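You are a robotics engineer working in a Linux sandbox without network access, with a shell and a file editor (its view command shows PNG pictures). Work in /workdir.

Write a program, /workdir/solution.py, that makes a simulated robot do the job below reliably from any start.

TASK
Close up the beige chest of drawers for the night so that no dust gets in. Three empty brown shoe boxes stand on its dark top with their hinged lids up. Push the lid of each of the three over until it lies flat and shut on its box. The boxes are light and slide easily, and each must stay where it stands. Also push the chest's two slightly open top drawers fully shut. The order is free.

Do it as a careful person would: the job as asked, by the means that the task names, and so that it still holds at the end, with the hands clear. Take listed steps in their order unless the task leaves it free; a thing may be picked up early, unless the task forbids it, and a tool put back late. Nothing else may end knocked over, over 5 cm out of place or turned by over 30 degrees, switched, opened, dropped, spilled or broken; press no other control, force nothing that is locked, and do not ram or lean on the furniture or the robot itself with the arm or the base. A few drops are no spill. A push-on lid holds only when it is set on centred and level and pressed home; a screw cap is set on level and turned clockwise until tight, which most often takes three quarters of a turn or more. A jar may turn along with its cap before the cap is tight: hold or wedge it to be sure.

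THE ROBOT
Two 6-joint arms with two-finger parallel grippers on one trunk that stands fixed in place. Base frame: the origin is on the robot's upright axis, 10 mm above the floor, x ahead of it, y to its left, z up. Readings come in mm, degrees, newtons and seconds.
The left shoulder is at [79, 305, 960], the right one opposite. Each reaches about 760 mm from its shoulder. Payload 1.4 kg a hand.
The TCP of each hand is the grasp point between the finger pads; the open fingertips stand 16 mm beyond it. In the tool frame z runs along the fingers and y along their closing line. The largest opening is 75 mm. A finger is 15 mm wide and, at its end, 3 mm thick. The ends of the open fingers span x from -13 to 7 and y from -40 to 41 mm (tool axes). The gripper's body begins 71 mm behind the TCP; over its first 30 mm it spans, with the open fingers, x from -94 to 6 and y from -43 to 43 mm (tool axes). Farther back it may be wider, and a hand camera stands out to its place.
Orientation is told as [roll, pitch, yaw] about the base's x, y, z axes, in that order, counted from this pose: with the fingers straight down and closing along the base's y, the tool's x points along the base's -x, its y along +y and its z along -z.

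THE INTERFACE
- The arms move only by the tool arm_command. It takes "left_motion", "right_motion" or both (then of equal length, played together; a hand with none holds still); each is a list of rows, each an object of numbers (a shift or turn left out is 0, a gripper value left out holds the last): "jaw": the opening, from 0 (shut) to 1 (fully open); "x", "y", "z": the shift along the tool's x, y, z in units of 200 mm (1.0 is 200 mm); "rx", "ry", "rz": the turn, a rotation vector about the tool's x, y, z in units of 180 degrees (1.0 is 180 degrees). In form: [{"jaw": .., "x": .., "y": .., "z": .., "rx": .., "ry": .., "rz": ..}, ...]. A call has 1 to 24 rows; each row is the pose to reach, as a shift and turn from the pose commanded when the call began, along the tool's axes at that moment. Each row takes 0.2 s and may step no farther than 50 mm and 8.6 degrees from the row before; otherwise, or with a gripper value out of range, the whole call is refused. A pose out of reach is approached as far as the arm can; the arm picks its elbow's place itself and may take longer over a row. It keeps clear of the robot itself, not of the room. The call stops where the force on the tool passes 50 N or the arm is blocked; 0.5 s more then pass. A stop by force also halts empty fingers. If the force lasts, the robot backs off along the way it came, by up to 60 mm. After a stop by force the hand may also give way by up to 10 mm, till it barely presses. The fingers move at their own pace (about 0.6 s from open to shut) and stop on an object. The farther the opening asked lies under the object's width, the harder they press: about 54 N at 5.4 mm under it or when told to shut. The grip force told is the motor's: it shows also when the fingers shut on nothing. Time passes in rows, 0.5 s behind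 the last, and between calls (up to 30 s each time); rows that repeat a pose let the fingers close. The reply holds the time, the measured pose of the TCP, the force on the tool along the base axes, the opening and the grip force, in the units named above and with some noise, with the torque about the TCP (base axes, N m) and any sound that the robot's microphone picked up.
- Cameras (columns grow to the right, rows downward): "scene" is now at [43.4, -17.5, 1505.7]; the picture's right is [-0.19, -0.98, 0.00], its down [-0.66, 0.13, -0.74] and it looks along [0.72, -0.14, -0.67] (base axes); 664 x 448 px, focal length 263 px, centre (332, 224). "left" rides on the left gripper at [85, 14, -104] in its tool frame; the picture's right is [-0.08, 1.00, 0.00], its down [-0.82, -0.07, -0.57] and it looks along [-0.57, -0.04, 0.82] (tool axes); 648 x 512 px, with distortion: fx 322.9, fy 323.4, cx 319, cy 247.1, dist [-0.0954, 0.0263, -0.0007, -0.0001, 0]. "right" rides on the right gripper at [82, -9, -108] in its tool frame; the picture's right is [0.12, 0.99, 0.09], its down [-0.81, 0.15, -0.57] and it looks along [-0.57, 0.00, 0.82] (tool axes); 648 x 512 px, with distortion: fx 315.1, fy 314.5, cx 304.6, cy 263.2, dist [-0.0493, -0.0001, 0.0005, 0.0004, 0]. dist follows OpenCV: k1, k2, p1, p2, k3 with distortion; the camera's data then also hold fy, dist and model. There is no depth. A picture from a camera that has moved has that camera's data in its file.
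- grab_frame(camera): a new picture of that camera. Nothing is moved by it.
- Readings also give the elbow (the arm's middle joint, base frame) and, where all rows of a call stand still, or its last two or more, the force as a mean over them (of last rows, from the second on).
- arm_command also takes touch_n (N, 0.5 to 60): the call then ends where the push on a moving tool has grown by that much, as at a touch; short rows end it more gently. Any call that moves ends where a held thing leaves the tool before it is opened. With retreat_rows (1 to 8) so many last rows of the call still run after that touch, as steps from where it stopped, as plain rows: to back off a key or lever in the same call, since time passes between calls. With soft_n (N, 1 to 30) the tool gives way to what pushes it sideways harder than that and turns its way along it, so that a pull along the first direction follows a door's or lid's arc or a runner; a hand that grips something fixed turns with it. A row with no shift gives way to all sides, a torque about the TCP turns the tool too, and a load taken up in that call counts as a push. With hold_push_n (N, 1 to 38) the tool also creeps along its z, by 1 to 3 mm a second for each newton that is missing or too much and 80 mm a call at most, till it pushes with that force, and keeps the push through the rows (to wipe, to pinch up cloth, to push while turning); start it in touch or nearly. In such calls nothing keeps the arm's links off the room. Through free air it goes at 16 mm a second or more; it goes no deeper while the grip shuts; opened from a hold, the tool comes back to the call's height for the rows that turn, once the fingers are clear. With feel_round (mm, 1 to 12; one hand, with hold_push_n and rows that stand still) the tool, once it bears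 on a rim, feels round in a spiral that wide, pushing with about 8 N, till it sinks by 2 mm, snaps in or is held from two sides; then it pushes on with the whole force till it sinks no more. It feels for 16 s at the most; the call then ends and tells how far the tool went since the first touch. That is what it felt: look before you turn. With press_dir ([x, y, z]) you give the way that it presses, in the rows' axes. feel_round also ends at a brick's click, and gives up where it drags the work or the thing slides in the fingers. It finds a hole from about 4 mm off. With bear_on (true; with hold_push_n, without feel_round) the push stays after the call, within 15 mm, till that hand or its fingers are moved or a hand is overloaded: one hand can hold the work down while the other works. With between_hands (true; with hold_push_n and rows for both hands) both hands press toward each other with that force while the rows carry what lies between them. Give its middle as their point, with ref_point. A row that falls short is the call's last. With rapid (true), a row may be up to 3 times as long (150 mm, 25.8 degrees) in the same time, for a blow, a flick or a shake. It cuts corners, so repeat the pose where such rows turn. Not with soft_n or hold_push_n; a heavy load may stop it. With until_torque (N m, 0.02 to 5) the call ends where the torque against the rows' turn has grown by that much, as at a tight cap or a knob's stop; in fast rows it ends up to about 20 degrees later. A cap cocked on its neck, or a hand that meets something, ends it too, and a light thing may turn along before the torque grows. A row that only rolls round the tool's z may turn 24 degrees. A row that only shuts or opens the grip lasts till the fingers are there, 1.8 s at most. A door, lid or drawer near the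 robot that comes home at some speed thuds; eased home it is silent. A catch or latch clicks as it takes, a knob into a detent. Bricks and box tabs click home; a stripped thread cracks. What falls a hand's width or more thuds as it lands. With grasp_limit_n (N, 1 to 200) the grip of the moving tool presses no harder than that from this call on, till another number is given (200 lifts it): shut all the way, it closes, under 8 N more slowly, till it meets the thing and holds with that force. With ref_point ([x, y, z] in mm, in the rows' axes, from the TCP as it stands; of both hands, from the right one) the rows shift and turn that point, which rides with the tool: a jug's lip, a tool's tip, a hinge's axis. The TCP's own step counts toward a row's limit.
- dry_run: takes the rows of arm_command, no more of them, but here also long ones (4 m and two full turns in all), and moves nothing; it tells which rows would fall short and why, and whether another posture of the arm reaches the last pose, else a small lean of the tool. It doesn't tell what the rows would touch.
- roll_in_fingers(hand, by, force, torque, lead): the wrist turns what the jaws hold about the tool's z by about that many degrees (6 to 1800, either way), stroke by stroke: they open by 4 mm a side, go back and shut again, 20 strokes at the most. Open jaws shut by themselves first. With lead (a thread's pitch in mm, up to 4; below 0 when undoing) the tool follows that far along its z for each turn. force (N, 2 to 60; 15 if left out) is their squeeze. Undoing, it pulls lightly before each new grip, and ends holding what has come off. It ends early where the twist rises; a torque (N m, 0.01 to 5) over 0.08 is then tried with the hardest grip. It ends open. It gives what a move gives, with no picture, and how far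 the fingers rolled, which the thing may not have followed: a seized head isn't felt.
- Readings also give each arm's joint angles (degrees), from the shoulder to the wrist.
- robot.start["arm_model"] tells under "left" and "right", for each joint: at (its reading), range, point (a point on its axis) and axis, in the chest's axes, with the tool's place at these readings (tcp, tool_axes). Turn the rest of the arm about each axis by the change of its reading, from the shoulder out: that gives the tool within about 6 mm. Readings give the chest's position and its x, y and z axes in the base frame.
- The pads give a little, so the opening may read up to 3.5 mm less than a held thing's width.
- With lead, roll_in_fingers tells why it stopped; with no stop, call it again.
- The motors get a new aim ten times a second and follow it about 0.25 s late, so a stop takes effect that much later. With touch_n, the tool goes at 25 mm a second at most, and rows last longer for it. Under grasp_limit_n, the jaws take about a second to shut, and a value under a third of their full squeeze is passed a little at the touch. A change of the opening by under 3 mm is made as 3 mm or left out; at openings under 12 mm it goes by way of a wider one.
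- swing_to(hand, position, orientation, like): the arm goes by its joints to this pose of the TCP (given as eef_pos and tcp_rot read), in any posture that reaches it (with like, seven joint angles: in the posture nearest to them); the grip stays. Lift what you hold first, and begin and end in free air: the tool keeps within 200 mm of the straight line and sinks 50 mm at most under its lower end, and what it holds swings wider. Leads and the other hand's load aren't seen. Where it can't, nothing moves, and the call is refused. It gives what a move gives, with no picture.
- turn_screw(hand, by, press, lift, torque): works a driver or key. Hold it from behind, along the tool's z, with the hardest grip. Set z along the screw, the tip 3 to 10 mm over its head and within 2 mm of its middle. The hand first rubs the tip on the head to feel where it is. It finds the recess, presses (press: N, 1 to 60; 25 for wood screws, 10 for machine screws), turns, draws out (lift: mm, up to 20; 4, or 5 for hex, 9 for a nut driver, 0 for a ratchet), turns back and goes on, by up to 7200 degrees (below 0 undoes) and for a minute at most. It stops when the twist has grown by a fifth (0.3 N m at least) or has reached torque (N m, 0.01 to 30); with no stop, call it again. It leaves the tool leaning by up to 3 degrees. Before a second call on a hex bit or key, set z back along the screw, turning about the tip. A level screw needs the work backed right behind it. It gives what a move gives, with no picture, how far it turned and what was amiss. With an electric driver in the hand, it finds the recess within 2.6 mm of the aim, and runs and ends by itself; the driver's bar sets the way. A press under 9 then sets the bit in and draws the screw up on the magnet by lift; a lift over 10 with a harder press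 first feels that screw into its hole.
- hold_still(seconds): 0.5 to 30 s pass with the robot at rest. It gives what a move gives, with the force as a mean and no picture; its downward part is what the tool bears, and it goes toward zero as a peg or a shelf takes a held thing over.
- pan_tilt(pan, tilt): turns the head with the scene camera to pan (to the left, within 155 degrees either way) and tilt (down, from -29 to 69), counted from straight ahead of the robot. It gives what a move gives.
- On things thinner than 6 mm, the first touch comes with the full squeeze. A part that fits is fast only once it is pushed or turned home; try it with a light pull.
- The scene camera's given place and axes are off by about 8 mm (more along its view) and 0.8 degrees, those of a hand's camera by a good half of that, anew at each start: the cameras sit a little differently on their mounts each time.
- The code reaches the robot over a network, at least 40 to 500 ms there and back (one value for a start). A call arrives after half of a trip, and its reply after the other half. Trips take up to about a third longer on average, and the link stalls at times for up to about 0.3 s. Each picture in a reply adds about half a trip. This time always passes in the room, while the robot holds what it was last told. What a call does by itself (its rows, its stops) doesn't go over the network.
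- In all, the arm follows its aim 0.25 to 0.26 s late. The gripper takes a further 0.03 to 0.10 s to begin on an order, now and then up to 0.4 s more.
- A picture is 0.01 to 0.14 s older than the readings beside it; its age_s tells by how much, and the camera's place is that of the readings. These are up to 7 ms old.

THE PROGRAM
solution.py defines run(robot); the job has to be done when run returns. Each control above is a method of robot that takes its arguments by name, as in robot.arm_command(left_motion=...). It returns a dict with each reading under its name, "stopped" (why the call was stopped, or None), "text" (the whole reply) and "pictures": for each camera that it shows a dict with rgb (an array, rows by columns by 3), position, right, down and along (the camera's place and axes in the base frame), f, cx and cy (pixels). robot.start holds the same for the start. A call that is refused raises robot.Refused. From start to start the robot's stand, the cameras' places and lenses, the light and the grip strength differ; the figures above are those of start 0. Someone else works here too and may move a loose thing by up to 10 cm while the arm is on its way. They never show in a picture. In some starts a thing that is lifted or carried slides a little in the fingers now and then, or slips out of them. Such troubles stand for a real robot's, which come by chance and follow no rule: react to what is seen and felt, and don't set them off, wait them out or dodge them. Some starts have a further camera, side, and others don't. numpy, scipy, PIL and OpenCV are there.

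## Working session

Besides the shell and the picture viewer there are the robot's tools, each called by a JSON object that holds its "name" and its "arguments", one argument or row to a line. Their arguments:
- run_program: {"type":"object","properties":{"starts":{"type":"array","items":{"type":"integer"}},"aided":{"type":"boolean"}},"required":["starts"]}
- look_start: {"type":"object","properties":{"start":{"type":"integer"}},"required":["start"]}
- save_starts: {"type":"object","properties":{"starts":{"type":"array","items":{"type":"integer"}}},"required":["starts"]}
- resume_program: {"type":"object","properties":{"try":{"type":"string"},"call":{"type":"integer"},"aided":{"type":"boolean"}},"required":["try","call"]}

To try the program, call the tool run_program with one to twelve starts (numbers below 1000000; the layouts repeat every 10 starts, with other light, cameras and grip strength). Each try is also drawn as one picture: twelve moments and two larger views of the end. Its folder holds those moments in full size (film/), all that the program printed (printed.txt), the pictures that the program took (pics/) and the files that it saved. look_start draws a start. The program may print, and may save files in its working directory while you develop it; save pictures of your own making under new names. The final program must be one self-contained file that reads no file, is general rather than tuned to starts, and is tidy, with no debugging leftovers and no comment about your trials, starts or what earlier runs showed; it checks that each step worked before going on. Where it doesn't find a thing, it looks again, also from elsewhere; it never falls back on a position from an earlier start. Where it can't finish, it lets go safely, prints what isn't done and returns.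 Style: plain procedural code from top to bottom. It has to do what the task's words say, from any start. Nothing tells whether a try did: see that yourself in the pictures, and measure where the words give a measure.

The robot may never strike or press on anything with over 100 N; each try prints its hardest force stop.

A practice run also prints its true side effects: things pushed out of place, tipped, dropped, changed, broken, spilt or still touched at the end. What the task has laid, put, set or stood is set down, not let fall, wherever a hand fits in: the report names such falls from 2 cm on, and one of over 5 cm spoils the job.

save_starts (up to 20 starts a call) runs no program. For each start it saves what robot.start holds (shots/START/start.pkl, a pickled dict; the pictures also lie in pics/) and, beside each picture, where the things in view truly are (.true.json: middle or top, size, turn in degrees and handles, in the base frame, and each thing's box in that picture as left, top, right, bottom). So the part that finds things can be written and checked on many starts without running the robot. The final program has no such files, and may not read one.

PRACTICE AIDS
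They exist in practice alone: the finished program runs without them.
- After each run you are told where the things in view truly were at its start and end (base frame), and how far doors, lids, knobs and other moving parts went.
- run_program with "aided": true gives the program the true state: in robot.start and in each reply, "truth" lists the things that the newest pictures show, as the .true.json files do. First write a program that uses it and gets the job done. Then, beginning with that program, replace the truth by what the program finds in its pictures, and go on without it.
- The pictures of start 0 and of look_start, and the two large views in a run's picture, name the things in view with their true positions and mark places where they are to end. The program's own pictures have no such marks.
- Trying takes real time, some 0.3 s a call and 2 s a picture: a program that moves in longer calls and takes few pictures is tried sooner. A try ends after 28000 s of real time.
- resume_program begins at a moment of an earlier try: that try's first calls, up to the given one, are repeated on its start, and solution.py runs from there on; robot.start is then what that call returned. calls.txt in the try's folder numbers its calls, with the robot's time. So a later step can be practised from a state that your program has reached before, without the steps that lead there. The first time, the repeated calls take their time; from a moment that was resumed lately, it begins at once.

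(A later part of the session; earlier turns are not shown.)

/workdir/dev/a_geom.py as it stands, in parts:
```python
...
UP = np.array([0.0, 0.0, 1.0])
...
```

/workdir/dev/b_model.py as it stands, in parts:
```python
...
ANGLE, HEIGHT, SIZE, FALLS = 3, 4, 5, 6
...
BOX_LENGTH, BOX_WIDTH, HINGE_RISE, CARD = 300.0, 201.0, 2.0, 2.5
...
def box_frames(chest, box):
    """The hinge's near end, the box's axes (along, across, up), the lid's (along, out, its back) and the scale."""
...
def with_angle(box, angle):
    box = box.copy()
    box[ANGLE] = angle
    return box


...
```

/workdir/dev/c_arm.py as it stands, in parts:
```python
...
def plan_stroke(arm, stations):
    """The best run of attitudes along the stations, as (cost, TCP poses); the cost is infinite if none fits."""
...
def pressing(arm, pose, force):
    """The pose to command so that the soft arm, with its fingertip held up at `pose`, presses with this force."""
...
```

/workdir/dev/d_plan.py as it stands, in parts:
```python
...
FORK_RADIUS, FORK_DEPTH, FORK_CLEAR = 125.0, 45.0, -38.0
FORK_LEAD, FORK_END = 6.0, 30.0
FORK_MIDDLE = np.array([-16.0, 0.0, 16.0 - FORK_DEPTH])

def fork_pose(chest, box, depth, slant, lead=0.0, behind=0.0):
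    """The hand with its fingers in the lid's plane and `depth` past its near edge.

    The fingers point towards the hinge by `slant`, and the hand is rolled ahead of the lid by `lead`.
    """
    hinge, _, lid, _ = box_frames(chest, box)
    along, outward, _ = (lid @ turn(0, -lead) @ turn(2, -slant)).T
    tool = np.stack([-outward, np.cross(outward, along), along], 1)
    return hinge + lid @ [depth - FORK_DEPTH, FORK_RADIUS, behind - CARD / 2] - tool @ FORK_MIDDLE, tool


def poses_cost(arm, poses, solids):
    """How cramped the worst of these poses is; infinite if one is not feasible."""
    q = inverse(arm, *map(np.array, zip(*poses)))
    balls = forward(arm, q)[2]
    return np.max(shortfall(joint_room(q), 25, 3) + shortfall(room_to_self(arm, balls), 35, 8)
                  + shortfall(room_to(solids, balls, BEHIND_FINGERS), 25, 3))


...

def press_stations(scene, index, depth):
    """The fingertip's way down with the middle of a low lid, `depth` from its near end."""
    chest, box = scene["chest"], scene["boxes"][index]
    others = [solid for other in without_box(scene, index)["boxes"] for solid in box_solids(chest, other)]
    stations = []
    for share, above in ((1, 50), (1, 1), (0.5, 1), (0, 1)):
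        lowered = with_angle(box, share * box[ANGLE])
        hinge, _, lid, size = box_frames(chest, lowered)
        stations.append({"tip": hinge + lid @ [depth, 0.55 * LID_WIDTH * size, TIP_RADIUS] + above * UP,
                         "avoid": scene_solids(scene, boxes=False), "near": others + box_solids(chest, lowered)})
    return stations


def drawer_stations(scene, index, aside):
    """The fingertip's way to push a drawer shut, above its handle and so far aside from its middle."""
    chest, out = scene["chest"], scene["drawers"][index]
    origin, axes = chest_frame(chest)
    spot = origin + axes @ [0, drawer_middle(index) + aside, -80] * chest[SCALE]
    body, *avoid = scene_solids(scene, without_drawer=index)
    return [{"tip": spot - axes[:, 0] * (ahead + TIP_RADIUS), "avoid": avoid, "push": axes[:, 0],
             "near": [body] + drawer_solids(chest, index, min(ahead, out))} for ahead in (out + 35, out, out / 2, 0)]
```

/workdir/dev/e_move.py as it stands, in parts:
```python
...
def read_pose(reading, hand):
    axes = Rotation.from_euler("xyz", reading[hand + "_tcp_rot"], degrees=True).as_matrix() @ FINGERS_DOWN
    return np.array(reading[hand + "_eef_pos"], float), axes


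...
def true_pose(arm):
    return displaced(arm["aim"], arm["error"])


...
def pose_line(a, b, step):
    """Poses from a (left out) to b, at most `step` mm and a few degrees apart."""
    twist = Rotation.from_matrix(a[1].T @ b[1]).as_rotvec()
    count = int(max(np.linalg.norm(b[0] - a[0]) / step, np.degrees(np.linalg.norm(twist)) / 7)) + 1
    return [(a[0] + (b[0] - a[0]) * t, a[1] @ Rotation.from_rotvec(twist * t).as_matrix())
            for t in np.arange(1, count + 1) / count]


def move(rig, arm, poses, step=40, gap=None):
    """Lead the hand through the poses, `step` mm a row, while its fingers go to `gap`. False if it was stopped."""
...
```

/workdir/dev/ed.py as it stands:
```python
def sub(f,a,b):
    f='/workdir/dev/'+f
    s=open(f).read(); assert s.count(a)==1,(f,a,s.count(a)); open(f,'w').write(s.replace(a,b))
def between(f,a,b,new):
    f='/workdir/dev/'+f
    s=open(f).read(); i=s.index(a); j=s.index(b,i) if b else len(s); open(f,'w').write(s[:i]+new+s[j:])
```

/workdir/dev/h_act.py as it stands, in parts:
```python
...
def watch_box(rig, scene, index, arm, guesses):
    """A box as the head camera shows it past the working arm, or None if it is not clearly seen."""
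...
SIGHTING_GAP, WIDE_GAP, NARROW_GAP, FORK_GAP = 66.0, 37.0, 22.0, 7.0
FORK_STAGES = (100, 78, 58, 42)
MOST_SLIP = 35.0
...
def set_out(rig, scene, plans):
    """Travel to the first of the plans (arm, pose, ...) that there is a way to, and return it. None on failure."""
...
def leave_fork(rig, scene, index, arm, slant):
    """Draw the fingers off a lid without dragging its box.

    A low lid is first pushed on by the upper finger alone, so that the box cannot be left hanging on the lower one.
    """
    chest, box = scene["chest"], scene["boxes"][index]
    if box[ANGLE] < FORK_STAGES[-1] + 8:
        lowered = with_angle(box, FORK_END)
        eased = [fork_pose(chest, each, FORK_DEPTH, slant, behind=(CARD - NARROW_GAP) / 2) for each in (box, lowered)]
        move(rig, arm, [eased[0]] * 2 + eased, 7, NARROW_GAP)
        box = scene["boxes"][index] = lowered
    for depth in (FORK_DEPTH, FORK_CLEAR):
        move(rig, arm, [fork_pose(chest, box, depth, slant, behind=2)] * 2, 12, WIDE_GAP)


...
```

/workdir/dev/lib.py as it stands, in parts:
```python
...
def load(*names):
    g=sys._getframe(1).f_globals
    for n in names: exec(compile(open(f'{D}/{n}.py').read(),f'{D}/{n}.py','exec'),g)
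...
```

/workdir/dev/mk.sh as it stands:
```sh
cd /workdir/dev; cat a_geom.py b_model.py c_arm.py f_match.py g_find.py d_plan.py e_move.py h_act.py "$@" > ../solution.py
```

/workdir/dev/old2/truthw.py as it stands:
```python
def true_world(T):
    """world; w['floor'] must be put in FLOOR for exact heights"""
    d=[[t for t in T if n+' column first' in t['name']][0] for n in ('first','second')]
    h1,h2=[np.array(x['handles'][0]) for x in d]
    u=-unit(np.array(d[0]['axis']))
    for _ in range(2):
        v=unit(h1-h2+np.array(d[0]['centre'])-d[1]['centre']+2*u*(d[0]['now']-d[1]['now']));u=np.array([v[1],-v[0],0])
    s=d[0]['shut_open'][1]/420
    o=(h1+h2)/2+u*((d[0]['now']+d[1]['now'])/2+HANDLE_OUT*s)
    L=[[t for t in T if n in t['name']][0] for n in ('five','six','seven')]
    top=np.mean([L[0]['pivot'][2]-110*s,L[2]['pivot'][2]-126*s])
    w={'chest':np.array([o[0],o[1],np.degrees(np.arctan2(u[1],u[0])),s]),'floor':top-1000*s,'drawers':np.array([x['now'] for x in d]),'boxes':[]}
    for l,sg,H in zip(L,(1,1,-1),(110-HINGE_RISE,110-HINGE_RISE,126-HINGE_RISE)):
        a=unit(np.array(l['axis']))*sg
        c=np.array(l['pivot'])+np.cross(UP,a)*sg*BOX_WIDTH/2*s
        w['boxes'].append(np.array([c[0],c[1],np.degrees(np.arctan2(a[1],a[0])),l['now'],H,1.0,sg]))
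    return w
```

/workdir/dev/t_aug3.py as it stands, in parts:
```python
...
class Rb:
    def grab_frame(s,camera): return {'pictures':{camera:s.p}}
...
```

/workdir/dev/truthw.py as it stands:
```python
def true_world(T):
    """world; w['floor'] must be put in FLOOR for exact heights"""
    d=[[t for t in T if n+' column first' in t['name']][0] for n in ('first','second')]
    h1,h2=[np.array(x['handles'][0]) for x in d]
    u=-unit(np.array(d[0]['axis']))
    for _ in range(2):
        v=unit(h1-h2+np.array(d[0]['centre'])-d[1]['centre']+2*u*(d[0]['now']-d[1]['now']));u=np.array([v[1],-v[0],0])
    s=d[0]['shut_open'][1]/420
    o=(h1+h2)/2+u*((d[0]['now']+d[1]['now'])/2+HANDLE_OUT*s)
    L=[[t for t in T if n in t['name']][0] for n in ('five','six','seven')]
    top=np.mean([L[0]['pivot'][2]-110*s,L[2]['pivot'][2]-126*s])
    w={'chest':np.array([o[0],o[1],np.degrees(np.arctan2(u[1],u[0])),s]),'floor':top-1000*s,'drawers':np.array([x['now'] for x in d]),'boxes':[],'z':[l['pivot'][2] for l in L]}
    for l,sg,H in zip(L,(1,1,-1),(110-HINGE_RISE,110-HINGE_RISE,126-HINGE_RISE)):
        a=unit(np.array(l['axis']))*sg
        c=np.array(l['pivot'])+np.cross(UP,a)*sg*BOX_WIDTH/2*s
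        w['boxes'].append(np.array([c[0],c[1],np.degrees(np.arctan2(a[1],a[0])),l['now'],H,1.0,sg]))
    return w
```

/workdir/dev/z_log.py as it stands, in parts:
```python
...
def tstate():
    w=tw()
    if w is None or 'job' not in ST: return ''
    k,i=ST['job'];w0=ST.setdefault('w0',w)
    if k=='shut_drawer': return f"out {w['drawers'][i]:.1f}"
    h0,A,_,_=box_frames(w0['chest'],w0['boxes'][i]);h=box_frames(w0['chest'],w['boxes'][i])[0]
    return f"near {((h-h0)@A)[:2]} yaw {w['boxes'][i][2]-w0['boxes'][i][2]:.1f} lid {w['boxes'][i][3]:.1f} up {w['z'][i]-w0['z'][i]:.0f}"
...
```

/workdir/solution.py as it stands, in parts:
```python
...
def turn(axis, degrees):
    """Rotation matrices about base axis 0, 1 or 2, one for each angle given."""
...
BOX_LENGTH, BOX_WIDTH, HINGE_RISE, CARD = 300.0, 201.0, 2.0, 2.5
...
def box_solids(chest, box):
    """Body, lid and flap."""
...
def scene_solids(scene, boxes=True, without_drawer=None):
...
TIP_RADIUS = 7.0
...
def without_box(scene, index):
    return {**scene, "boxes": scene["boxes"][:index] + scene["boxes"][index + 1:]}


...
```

```bash
cd /workdir; python dev/brief2.py '025_*'
```

```text
## 025_start0
tip_lid 0 0 l 85°(0,0,0) S97[-4,-5,3] S97 81°(-2,4,-1)^3 59°(-1,4,-1) 43°(-3,4,-1)^4 33°(-6,5,-2) 
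tip_lid 1 0 r 90°(0,0,0) S95[12,-9,1] S96 90°(0,1,0) 79°(-1,4,-1) 59°(-1,6,-1)^6 42°(-1,6,-1)^5 34°(-3,5,-1) 
tip_lid 2 0 r 93°(0,0,0) S93[9,-10,-2] S98 93°(1,-6,-1) 80°(2,-2,-1)^7 60°(3,-7,-1)^3 41°(2,-5,-1)^6 28°(0,-7,0) 28°(0,-6,1) 
press_lid 0 0 l 33°(-6,5,-2) -0°(-6,5,-2) 
press_lid 1 0 r 34°(-3,5,-1) -0°(-3,5,-1) 
press_lid 2 0 r 28°(0,-6,1) -0°(0,-6,1) 
## 025_start2010
tip_lid 0 0 l 85°(0,0,0) S95[-29,8,1] S92 75°(0,-4,-3) 63°(-4,19,-6) 43°(-7,12,-4) 32°(-9,18,-5) 
tip_lid 1 0 r 90°(0,0,0) S97[2,2,-3] S95 90°(0,1,0) 78°(-1,4,-1) 58°(-2,6,-2) 43°(-5,6,-2) 31°(-5,7,-3) 
tip_lid 2 0 r 93°(0,0,0) S97[1,4,-4] S98 93°(0,1,0) 71°(-3,-9,2) 60°(-6,1,3) 43°(-7,5,4) 29°(-8,8,5) 
press_lid 0 0 l 32°(-9,18,-5) -0°(-7,30,-6) -0°(-6,30,-6) -0°(1,33,-6) 
press_lid 1 0 r 31°(-5,7,-3) -0°(-5,7,-3) 
press_lid 2 0 r 29°(-8,8,5) -0°(-5,9,5) -0°(-3,10,5) 
## 025_start26
tip_lid 0 0 l 87°(0,0,0) S96[-9,7,-3] S99 87°(0,2,-1) 75°(-2,-5,-1) 60°(-10,8,-5) 41°(-10,-4,-2) 32°(-11,-4,-2) 
tip_lid 1 0 l 86°(0,0,0) S96[-5,-1,-2] S96 86°(1,1,0) 79°(0,6,-1) 58°(-1,7,-2) 43°(-3,9,-3)^4 34°(-4,15,-5) 
tip_lid 2 0 r 80°(0,0,0) S95[23,-3,-16] S100 60°(-5,5,4) 42°(-5,6,3) 32°(-10,17,5) 
press_lid 0 0 l 32°(-11,-4,-2) -0°(-8,6,-4) 
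press_lid 1 0 l 34°(-4,15,-5) -0°(6,15,-3) 
press_lid 2 0 l 32°(-10,17,5) -0°(-9,17,5) 
## 025_start27
tip_lid 0 0 r 92°(0,0,0) S97[-11,16,-6] S96 85°(-1,-16,0) 74°(-1,-15,-1) 51°(-1,-15,-1) 39°(-1,-15,-1) 31°(-1,-15,-1) 
tip_lid 1 0 r 91°(0,0,0) S95[-14,6,-5] S94 74°(-1,-13,-1) 50°(-2,-12,-1) 35°(-5,-8,-2) 28°(-5,-8,-2) 
tip_lid 2 0 r 80°(0,0,0) S92[-19,1,-8] S81 80°(0,-2,-1) 53°(-2,-21,0) 39°(-2,-21,0) 29°(-2,-21,0) 
press_lid 0 0 r 31°(-1,-15,-1) -0°(-1,-15,-1) 
press_lid 1 0 r 28°(-5,-8,-2) -0°(-5,-8,-2) 
press_lid 2 0 r 29°(-2,-21,0) -0°(-2,-21,0) 
## 025_start2909
tip_lid 0 0 l 90°(0,0,0) S96[-43,5,8] S98 90°(0,-1,0) 75°(-1,-11,0) 60°(-7,6,-2) 46°(-10,12,-3) 34°(-14,22,-5) 
tip_lid 1 0 r 102°(0,0,0) S96[6,-2,6] S95 102°(0,-1,0) 81°(-2,7,-3) 57°(-4,4,-2) 41°(-3,2,-2) 26°(-3,3,-2) 
tip_lid 2 0 r 93°(0,0,0) S96[0,0,6] S92 78°(2,5,1) 58°(1,6,2) 41°(0,4,2) 32°(0,5,2) 
press_lid 0 0 l 34°(-14,22,-5) -0°(-13,22,-5) -0°(-12,23,-5) -0°(-13,23,-5) 
press_lid 1 0 r 26°(-3,3,-2) -0°(-2,4,-2) -0°(-3,3,-2) -0°(-2,3,-2) 
press_lid 2 0 r 32°(0,5,2) -0°(0,5,2) -0°(-1,5,2) 
## 025_start32
tip_lid 0 0 l 97°(0,0,0) S96[1,1,-7] S99 97°(0,-3,1) 78°(0,-3,1) 57°(2,-4,1) 43°(1,2,-1)^4 31°(1,0,-1) 
tip_lid 1 0 l 85°(0,0,0) S97[-1,-5,-10] S98 85°(1,-1,0) 78°(2,-4,1) 56°(2,-4,1) 40°(2,-4,1) 28°(2,-4,1) 
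tip_lid 2 0 l 93°(0,0,0) S92[2,-2,-9] S100 75°(-3,-8,2) 55°(-6,-2,3) 42°(-6,-2,3) 30°(-5,-2,3) 
press_lid 0 0 l 31°(1,0,-1) -0°(1,2,-1) -0°(1,3,-1) 
press_lid 1 0 l 28°(2,-4,1) -0°(2,-4,1) 
press_lid 2 0 l 30°(-5,-2,3) -0°(-5,-2,3) 
```

```bash
cd /workdir/dev; for r in 2010 26; do grep -c . ../runs/025_start$r/calls.txt; python - <<E
import pickle
L=pickle.load(open('../runs/025_start$r/log.pkl','rb'))
G=[l.split()[0] for l in open('../runs/025_start$r/calls.txt') if 'grab' in l]
print([(k,g,e['tag'][0],e['job'] and e['job'][1]) for k,(g,e) in enumerate(zip(G,L))])
E
done
cat > x5.py <<'E'
def _run(robot):
    e=pickle.loads(BLOB)
    arms=[{"name":n,"side":s,"aim":e['aim'][n],"gap":0.0,"error":e['error'][n]} for n,s in(("left",1),("right",-1))]
    rig={"robot":robot,"reading":robot.start,"arms":arms}
    scene,index,a,_=e['args'];arm=[x for x in arms if x['name']==a['name']][0]
    ST.update(rig=rig,job=('tip_lid',index),quiet=True)
    rig['reading']=robot.hold_still(seconds=0.5)
    robot.grab_frame(camera='scene');print(tstate())
    ST['sc']=copy.deepcopy(scene)
    box=watch_box(rig,scene,index,arm,e['args'][3]);chest=scene['chest'];slant=0
    A=box_frames(chest,box)[1];p0=read_pose(rig['reading'],arm['name'])[0]
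    def rep():
        robot.grab_frame(camera='scene');print(tstate(),'hand',(read_pose(rig['reading'],arm['name'])[0]-p0)@A)
    P=lambda an,b=(CARD-NARROW_GAP)/2,d=FORK_DEPTH:fork_pose(chest,with_angle(box,an),d,slant,behind=b)
    move(rig,arm,[P(box[ANGLE],0)]*4,7,NARROW_GAP);rep()
    if MODE=='side':
        for an in np.arange(box[ANGLE],26,-5): move(rig,arm,[P(an)],7);rep()
    else:
        move(rig,arm,[P(box[ANGLE],0)]*3+[P(box[ANGLE],0,FORK_CLEAR)],12,WIDE_GAP);move(rig,arm,[true_pose(arm)],gap=0)
        scene['boxes'][index]=box
        plans=sorted([(arm,p[0],p,c) for d in(135,100,65) for c,p in [plan_stroke(arm,press_stations(scene,index,d))] if p],key=lambda p:p[-1])
        poses=set_out(rig,scene,plans)[2];p0=read_pose(rig['reading'],arm['name'])[0]
        for p in [poses[1]]+pose_line(poses[1],poses[2],12)+pose_line(poses[2],poses[3],12):
            move(rig,arm,[pressing(arm,p,-7/4*UP)],8);rep()
E
cat > mkx.sh <<'E'
# mkx.sh RUN LOGINDEX MODE FILE
cd /workdir/dev; python - <<P
import pickle
e=pickle.load(open('../runs/$1/log.pkl','rb'))[$2]
open('blob.py','w').write('BLOB=%r\nMODE=%r\n'%(pickle.dumps({k:e[k] for k in('aim','error','args')}),'$3'))
P
sh mk.sh truthw.py z_log.py blob.py $4
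E
```

```text
131
[(0, '7', 'f', None), (1, '9', 'a', None), (2, '22', 'l', 0), (3, '31', 'l', 1), (4, '35', 's', 0), (5, '37', 's', 0), (6, '38', 'w', 0), (7, '43', 'w', 0), (8, '45', 'w', 0), (9, '47', 'w', 0), (10, '54', 'l', 0), (11, '58', 's', 1), (12, '60', 's', 1), (13, '61', 'w', 1), (14, '66', 'w', 1), (15, '68', 'w', 1), (16, '70', 'w', 1), (17, '78', 'l', 1), (18, '81', 's', 2), (19, '83', 's', 2), (20, '84', 'w', 2), (21, '89', 'w', 2), (22, '91', 'w', 2), (23, '93', 'w', 2), (24, '100', 'l', 2), (25, '111', 'l', 0), (26, '122', 'l', 1), (27, '131', 'l', 2)]
130
[(0, '7', 'f', None), (1, '9', 'a', None), (2, '20', 'l', 0), (3, '31', 'l', 1), (4, '34', 's', 0), (5, '36', 's', 0), (6, '37', 'w', 0), (7, '42', 'w', 0), (8, '44', 'w', 0), (9, '46', 'w', 0), (10, '53', 'l', 0), (11, '57', 's', 1), (12, '59', 's', 1), (13, '60', 'w', 1), (14, '65', 'w', 1), (15, '67', 'w', 1), (16, '69', 'w', 1), (17, '76', 'l', 1), (18, '80', 's', 2), (19, '82', 's', 2), (20, '83', 'w', 2), (21, '88', 'w', 2), (22, '90', 'w', 2), (23, '99', 'l', 2), (24, '110', 'l', 0), (25, '119', 'l', 1), (26, '130', 'l', 2)]
```

```bash
cd /workdir/dev; sh mkx.sh 025_start2010 8 side x5.py
```

```text
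(no output)
```

{"name": "resume_program", "arguments": {
  "try": "025_start2010",
  "call": 44,
  "aided": true
}}

```text
start 2010: the program ran to its end; ended at 136 s after 21 calls; force stops 0; side effects: the hand isn't clear of open box lid; picture: runs/026_start2010/film.png
truly, at the start (base frame, mm): size thirty-five praia box lid middle [591.0, 78.0, 1219.0], turned to 85.2 degrees (shut 0.0, open 165.0); size thirty-seven praia box lid middle [546.0, -271.0, 1235.0], turned to 93.0 degrees (shut 0.0, open 165.0); size thirty-six praia box lid middle [575.0, -218.0, 1219.0], turned to 90.1 degrees (shut 0.0, open 165.0); insole chest second column first drawer middle [547.0, -360.0, 820.0], slid to 60.0 (shut 0.0, open 420.0); insole chest first column first drawer middle [605.0, 125.0, 820.0], slid to 60.0 (shut 0.0, open 420.0); soda crystals tub middle [447.0, -615.0, 1053.0], turned -8.0 degrees; lid middle [447.0, -615.0, 1114.0], turned -8.0 degrees; shoe box middle [541.0, -374.0, 1052.0], turned -3.0 degrees; insole middle [512.0, -476.0, 765.0], turned 176.0 degrees; shoe box middle [614.0, 161.0, 1044.0], turned 165.0 degrees; insole middle [526.0, -357.0, 765.0], turned 174.0 degrees; insole middle [598.0, 246.0, 765.0], turned 174.0 degrees
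truly, at the end (base frame, mm): size thirty-five praia box lid middle [626.0, 174.0, 1155.0], turned to 29.3 degrees (shut 0.0, open 165.0); size thirty-seven praia box lid middle [546.0, -271.0, 1235.0], turned to 93.0 degrees (shut 0.0, open 165.0); size thirty-six praia box lid middle [575.0, -218.0, 1219.0], turned to 90.1 degrees (shut 0.0, open 165.0); insole chest second column first drawer middle [607.0, -367.0, 820.0], slid to -0.0 (shut 0.0, open 420.0); insole chest first column first drawer middle [665.0, 118.0, 820.0], slid to -0.0 (shut 0.0, open 420.0); shoe box middle [624.0, 169.0, 1044.0], turned 157.0 degrees; shoe box middle [576.0, -121.0, 1044.0], turned 180.0 degrees; soda crystals tub middle [447.0, -615.0, 1053.0], turned -8.0 degrees; lid middle [447.0, -615.0, 1114.0], turned -8.0 degrees; insole middle [658.0, 239.0, 765.0], turned 174.0 degrees; small spray bottle middle [849.0, -15.0, 1102.0], turned 89.0 degrees; small spray bottle trigger middle [848.0, -45.0, 1170.0], turned to -0.0 degrees (shut 0.0, open 20.0); insole middle [629.0, 1.0, 765.0], turned 172.0 degrees
truly, parts that move: size thirty-five praia box lid turns from 0 (shut) to 165 (open) degrees: 85.2 at the start, 29.3 to 85.2 on the way, 29.3 at the end; size thirty-seven praia box lid turns from 0 (shut) to 165 (open) degrees: 93 at the start, 93 to 93 on the way, 93 at the end; size thirty-six praia box lid turns from 0 (shut) to 165 (open) degrees: 90.1 at the start, 90.1 to 90.1 on the way, 90.1 at the end; insole chest second column first drawer slides from 0 (shut) to 420 (open) mm: 60 at the start, -0 to 60 on the way, -0 at the end; insole chest first column first drawer slides from 0 (shut) to 420 (open) mm: 60 at the start, -0 to 60 on the way, -0 at the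 end; insole chest first column second drawer slides from 0 (shut) to 420 (open) mm: 0 at the start, 0 to 0 on the way, 0 at the end; insole chest third column first drawer slides from 0 (shut) to 420 (open) mm: 0 at the start, 0 to 0 on the way, 0 at the end; insole chest second column second drawer slides from 0 (shut) to 420 (open) mm: 0 at the start, 0 to 0 on the way, 0 at the end
near [0. 0.] yaw 0.0 lid 62.9 up 0
near [0. 0.] yaw 0.0 lid 62.9 up 0 hand [-1.8  5.9  2.3]
near [-0.7  3.3] yaw -0.5 lid 62.4 up 0 hand [-1.4 14.4 -0.8]
near [-2.5 11.3] yaw -1.8 lid 61.9 up 0 hand [-1.  22.9  0. ]
near [-2.5 11.3] yaw -1.8 lid 57.4 up 0 hand [-0.9 28.9 -5.1]
near [-2.8 12.2] yaw -1.8 lid 52.0 up 0 hand [ -0.6  35.9 -11.9]
near [-3.1 14.5] yaw -2.3 lid 46.9 up 0 hand [ -0.6  43.  -18.8]
near [-3.1 14.5] yaw -2.3 lid 41.1 up 0 hand [ -0.4  48.4 -27.3]
near [-3.1 14.5] yaw -2.3 lid 34.4 up 0 hand [ -0.   53.5 -36.7]
near [-3.1 14.5] yaw -2.3 lid 29.3 up 0 hand [ -0.5  57.9 -44.8]
END [-0. -0.] [29.3 90.1 93. ] moved [8.4 0.  0. ] yaw [-2.3  0.   0. ]
```

```bash
cd /workdir/dev; sh mkx.sh 025_start2010 9 tip x5.py
```

```text
(no output)
```

{"name": "resume_program", "arguments": {
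  "try": "025_start2010",
  "call": 46,
  "aided": true
}}

```text
start 2010: the program ran to its end; ended at 150 s after 26 calls; force stops 0; side effects: open box lid is still touched; picture: runs/027_start2010/film.png
truly, at the start (base frame, mm): size thirty-five praia box lid middle [591.0, 78.0, 1219.0], turned to 85.2 degrees (shut 0.0, open 165.0); size thirty-seven praia box lid middle [546.0, -271.0, 1235.0], turned to 93.0 degrees (shut 0.0, open 165.0); size thirty-six praia box lid middle [575.0, -218.0, 1219.0], turned to 90.1 degrees (shut 0.0, open 165.0); insole chest second column first drawer middle [547.0, -360.0, 820.0], slid to 60.0 (shut 0.0, open 420.0); insole chest first column first drawer middle [605.0, 125.0, 820.0], slid to 60.0 (shut 0.0, open 420.0); soda crystals tub middle [447.0, -615.0, 1053.0], turned -8.0 degrees; lid middle [447.0, -615.0, 1114.0], turned -8.0 degrees; shoe box middle [541.0, -374.0, 1052.0], turned -3.0 degrees; insole middle [512.0, -476.0, 765.0], turned 176.0 degrees; shoe box middle [614.0, 161.0, 1044.0], turned 165.0 degrees; insole middle [526.0, -357.0, 765.0], turned 174.0 degrees; insole middle [598.0, 246.0, 765.0], turned 174.0 degrees
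truly, at the end (base frame, mm): size thirty-five praia box lid middle [620.0, 178.0, 1096.0], turned to -0.0 degrees (shut 0.0, open 165.0); size thirty-seven praia box lid middle [546.0, -271.0, 1235.0], turned to 93.0 degrees (shut 0.0, open 165.0); size thirty-six praia box lid middle [575.0, -218.0, 1219.0], turned to 90.1 degrees (shut 0.0, open 165.0); insole chest second column first drawer middle [607.0, -367.0, 820.0], slid to -0.0 (shut 0.0, open 420.0); insole chest first column first drawer middle [665.0, 118.0, 820.0], slid to -0.0 (shut 0.0, open 420.0); shoe box middle [614.0, 161.0, 1044.0], turned 161.0 degrees; shoe box middle [576.0, -121.0, 1044.0], turned 180.0 degrees; small spray bottle middle [849.0, -15.0, 1102.0], turned 89.0 degrees; soda crystals tub middle [447.0, -615.0, 1053.0], turned -8.0 degrees; small spray bottle trigger middle [848.0, -45.0, 1170.0], turned to -0.0 degrees (shut 0.0, open 20.0); lid middle [447.0, -615.0, 1114.0], turned -8.0 degrees
truly, parts that move: size thirty-five praia box lid turns from 0 (shut) to 165 (open) degrees: 85.2 at the start, -0 to 85.2 on the way, -0 at the end; size thirty-seven praia box lid turns from 0 (shut) to 165 (open) degrees: 93 at the start, 93 to 93 on the way, 93 at the end; size thirty-six praia box lid turns from 0 (shut) to 165 (open) degrees: 90.1 at the start, 90.1 to 90.1 on the way, 90.1 at the end; insole chest second column first drawer slides from 0 (shut) to 420 (open) mm: 60 at the start, -0 to 60 on the way, -0 at the end; insole chest first column first drawer slides from 0 (shut) to 420 (open) mm: 60 at the start, -0 to 60 on the way, -0 at the end; small spray bottle trigger turns from 0 (shut) to 20 (open) degrees: -0 at the start, -0 to -0 on the way, -0 at the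 end
near [0. 0.] yaw 0.0 lid 42.5 up 0
near [0. 0.] yaw 0.0 lid 42.5 up 0 hand [-0.7  9.4 -3.5]
near [0. 0.] yaw 0.0 lid 28.6 up 0 hand [  0.1  -1.8 -65.3]
near [0. 0.] yaw 0.0 lid 22.8 up 0 hand [  0.6   2.2 -74.3]
near [0. 0.] yaw 0.0 lid 15.4 up 0 hand [  0.6   8.6 -83.9]
near [0. 0.] yaw 0.0 lid 9.1 up 0 hand [  0.1  15.1 -92.7]
near [0. 0.] yaw 0.0 lid 4.1 up 0 hand [  -0.1   20.5 -100.6]
near [0. 0.] yaw 0.0 lid -0.0 up 0 hand [  -0.1   24.5 -107.5]
near [0. 0.] yaw 0.0 lid -0.0 up 0 hand [   4.    27.2 -108.7]
near [0. 0.] yaw 0.0 lid -0.0 up 0 hand [   4.5   29.9 -109.4]
near [0. 0.] yaw 0.0 lid -0.0 up 0 hand [   6.7   33.5 -110.3]
END [-0. -0.] [-0.  90.1 93. ] moved [0. 0. 0.] yaw [0. 0. 0.]
```

```bash
cd /workdir/dev; python - <<'E'
from ed import *
between('d_plan.py','def press_stations','def drawer_stations','''def press_stations(scene, index, depth):
    """The fingertip's way straight down on a low lid, over the box's middle line and `depth` from its near end."""
    chest, box = scene["chest"], scene["boxes"][index]
    hinge, axes, _, size = box_frames(chest, box)
    others = [solid for other in without_box(scene, index)["boxes"] for solid in box_solids(chest, other)]
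    across, start = BOX_WIDTH / 2 * size, box[ANGLE]
    return [{"tip": hinge + axes @ [depth, across, across * np.tan(np.radians(angle)) + TIP_RADIUS + above],
             "avoid": scene_solids(scene, boxes=False), "near": others + box_solids(chest, with_angle(box, angle))}
            for angle, above in ((start, 55), (start, 1), (start / 2, 1), (0, 1))]


''')
between('d_plan.py','def fork_pose','def poses_cost','''def fork_pose(chest, box, depth, slant, lead=0.0, behind=0.0, radius=FORK_RADIUS):
    """The hand with its fingers `depth` past the lid's near edge, `radius` from its hinge and so far `behind` it.

    The fingers point towards the hinge by `slant`, and the hand is rolled ahead of the lid by `lead`.
    """
    hinge, _, lid, _ = box_frames(chest, box)
    along, outward, _ = (lid @ turn(0, -lead) @ turn(2, -slant)).T
    tool = np.stack([-outward, np.cross(outward, along), along], 1)
    return hinge + lid @ [depth - FORK_DEPTH, radius, behind - CARD / 2] - tool @ FORK_MIDDLE, tool


''')
sub('h_act.py','FORK_STAGES = (100, 78, 58, 42)','FORK_STAGES = (100, 80, 65, 51, 38)')
between('h_act.py','''    if box[ANGLE] < FORK_STAGES[-1] + 8:''','''    for depth in (FORK_DEPTH, FORK_CLEAR)''','''    if box[ANGLE] < FORK_STAGES[-1] + 8:
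        move(rig, arm, [fork_pose(chest, box, FORK_DEPTH, slant, radius=FORK_RADIUS + 5)] * 2, 7, NARROW_GAP)
        box = scene["boxes"][index] = with_angle(box, FORK_END)
        move(rig, arm, [fork_pose(chest, box, FORK_DEPTH, slant, 0, (CARD - NARROW_GAP) / 2, FORK_RADIUS - 5)], 7)
''')
E
sh mk.sh; awk 'length>120' ../solution.py; sh mk.sh truthw.py z_log.py
```

```text
(no output)
```

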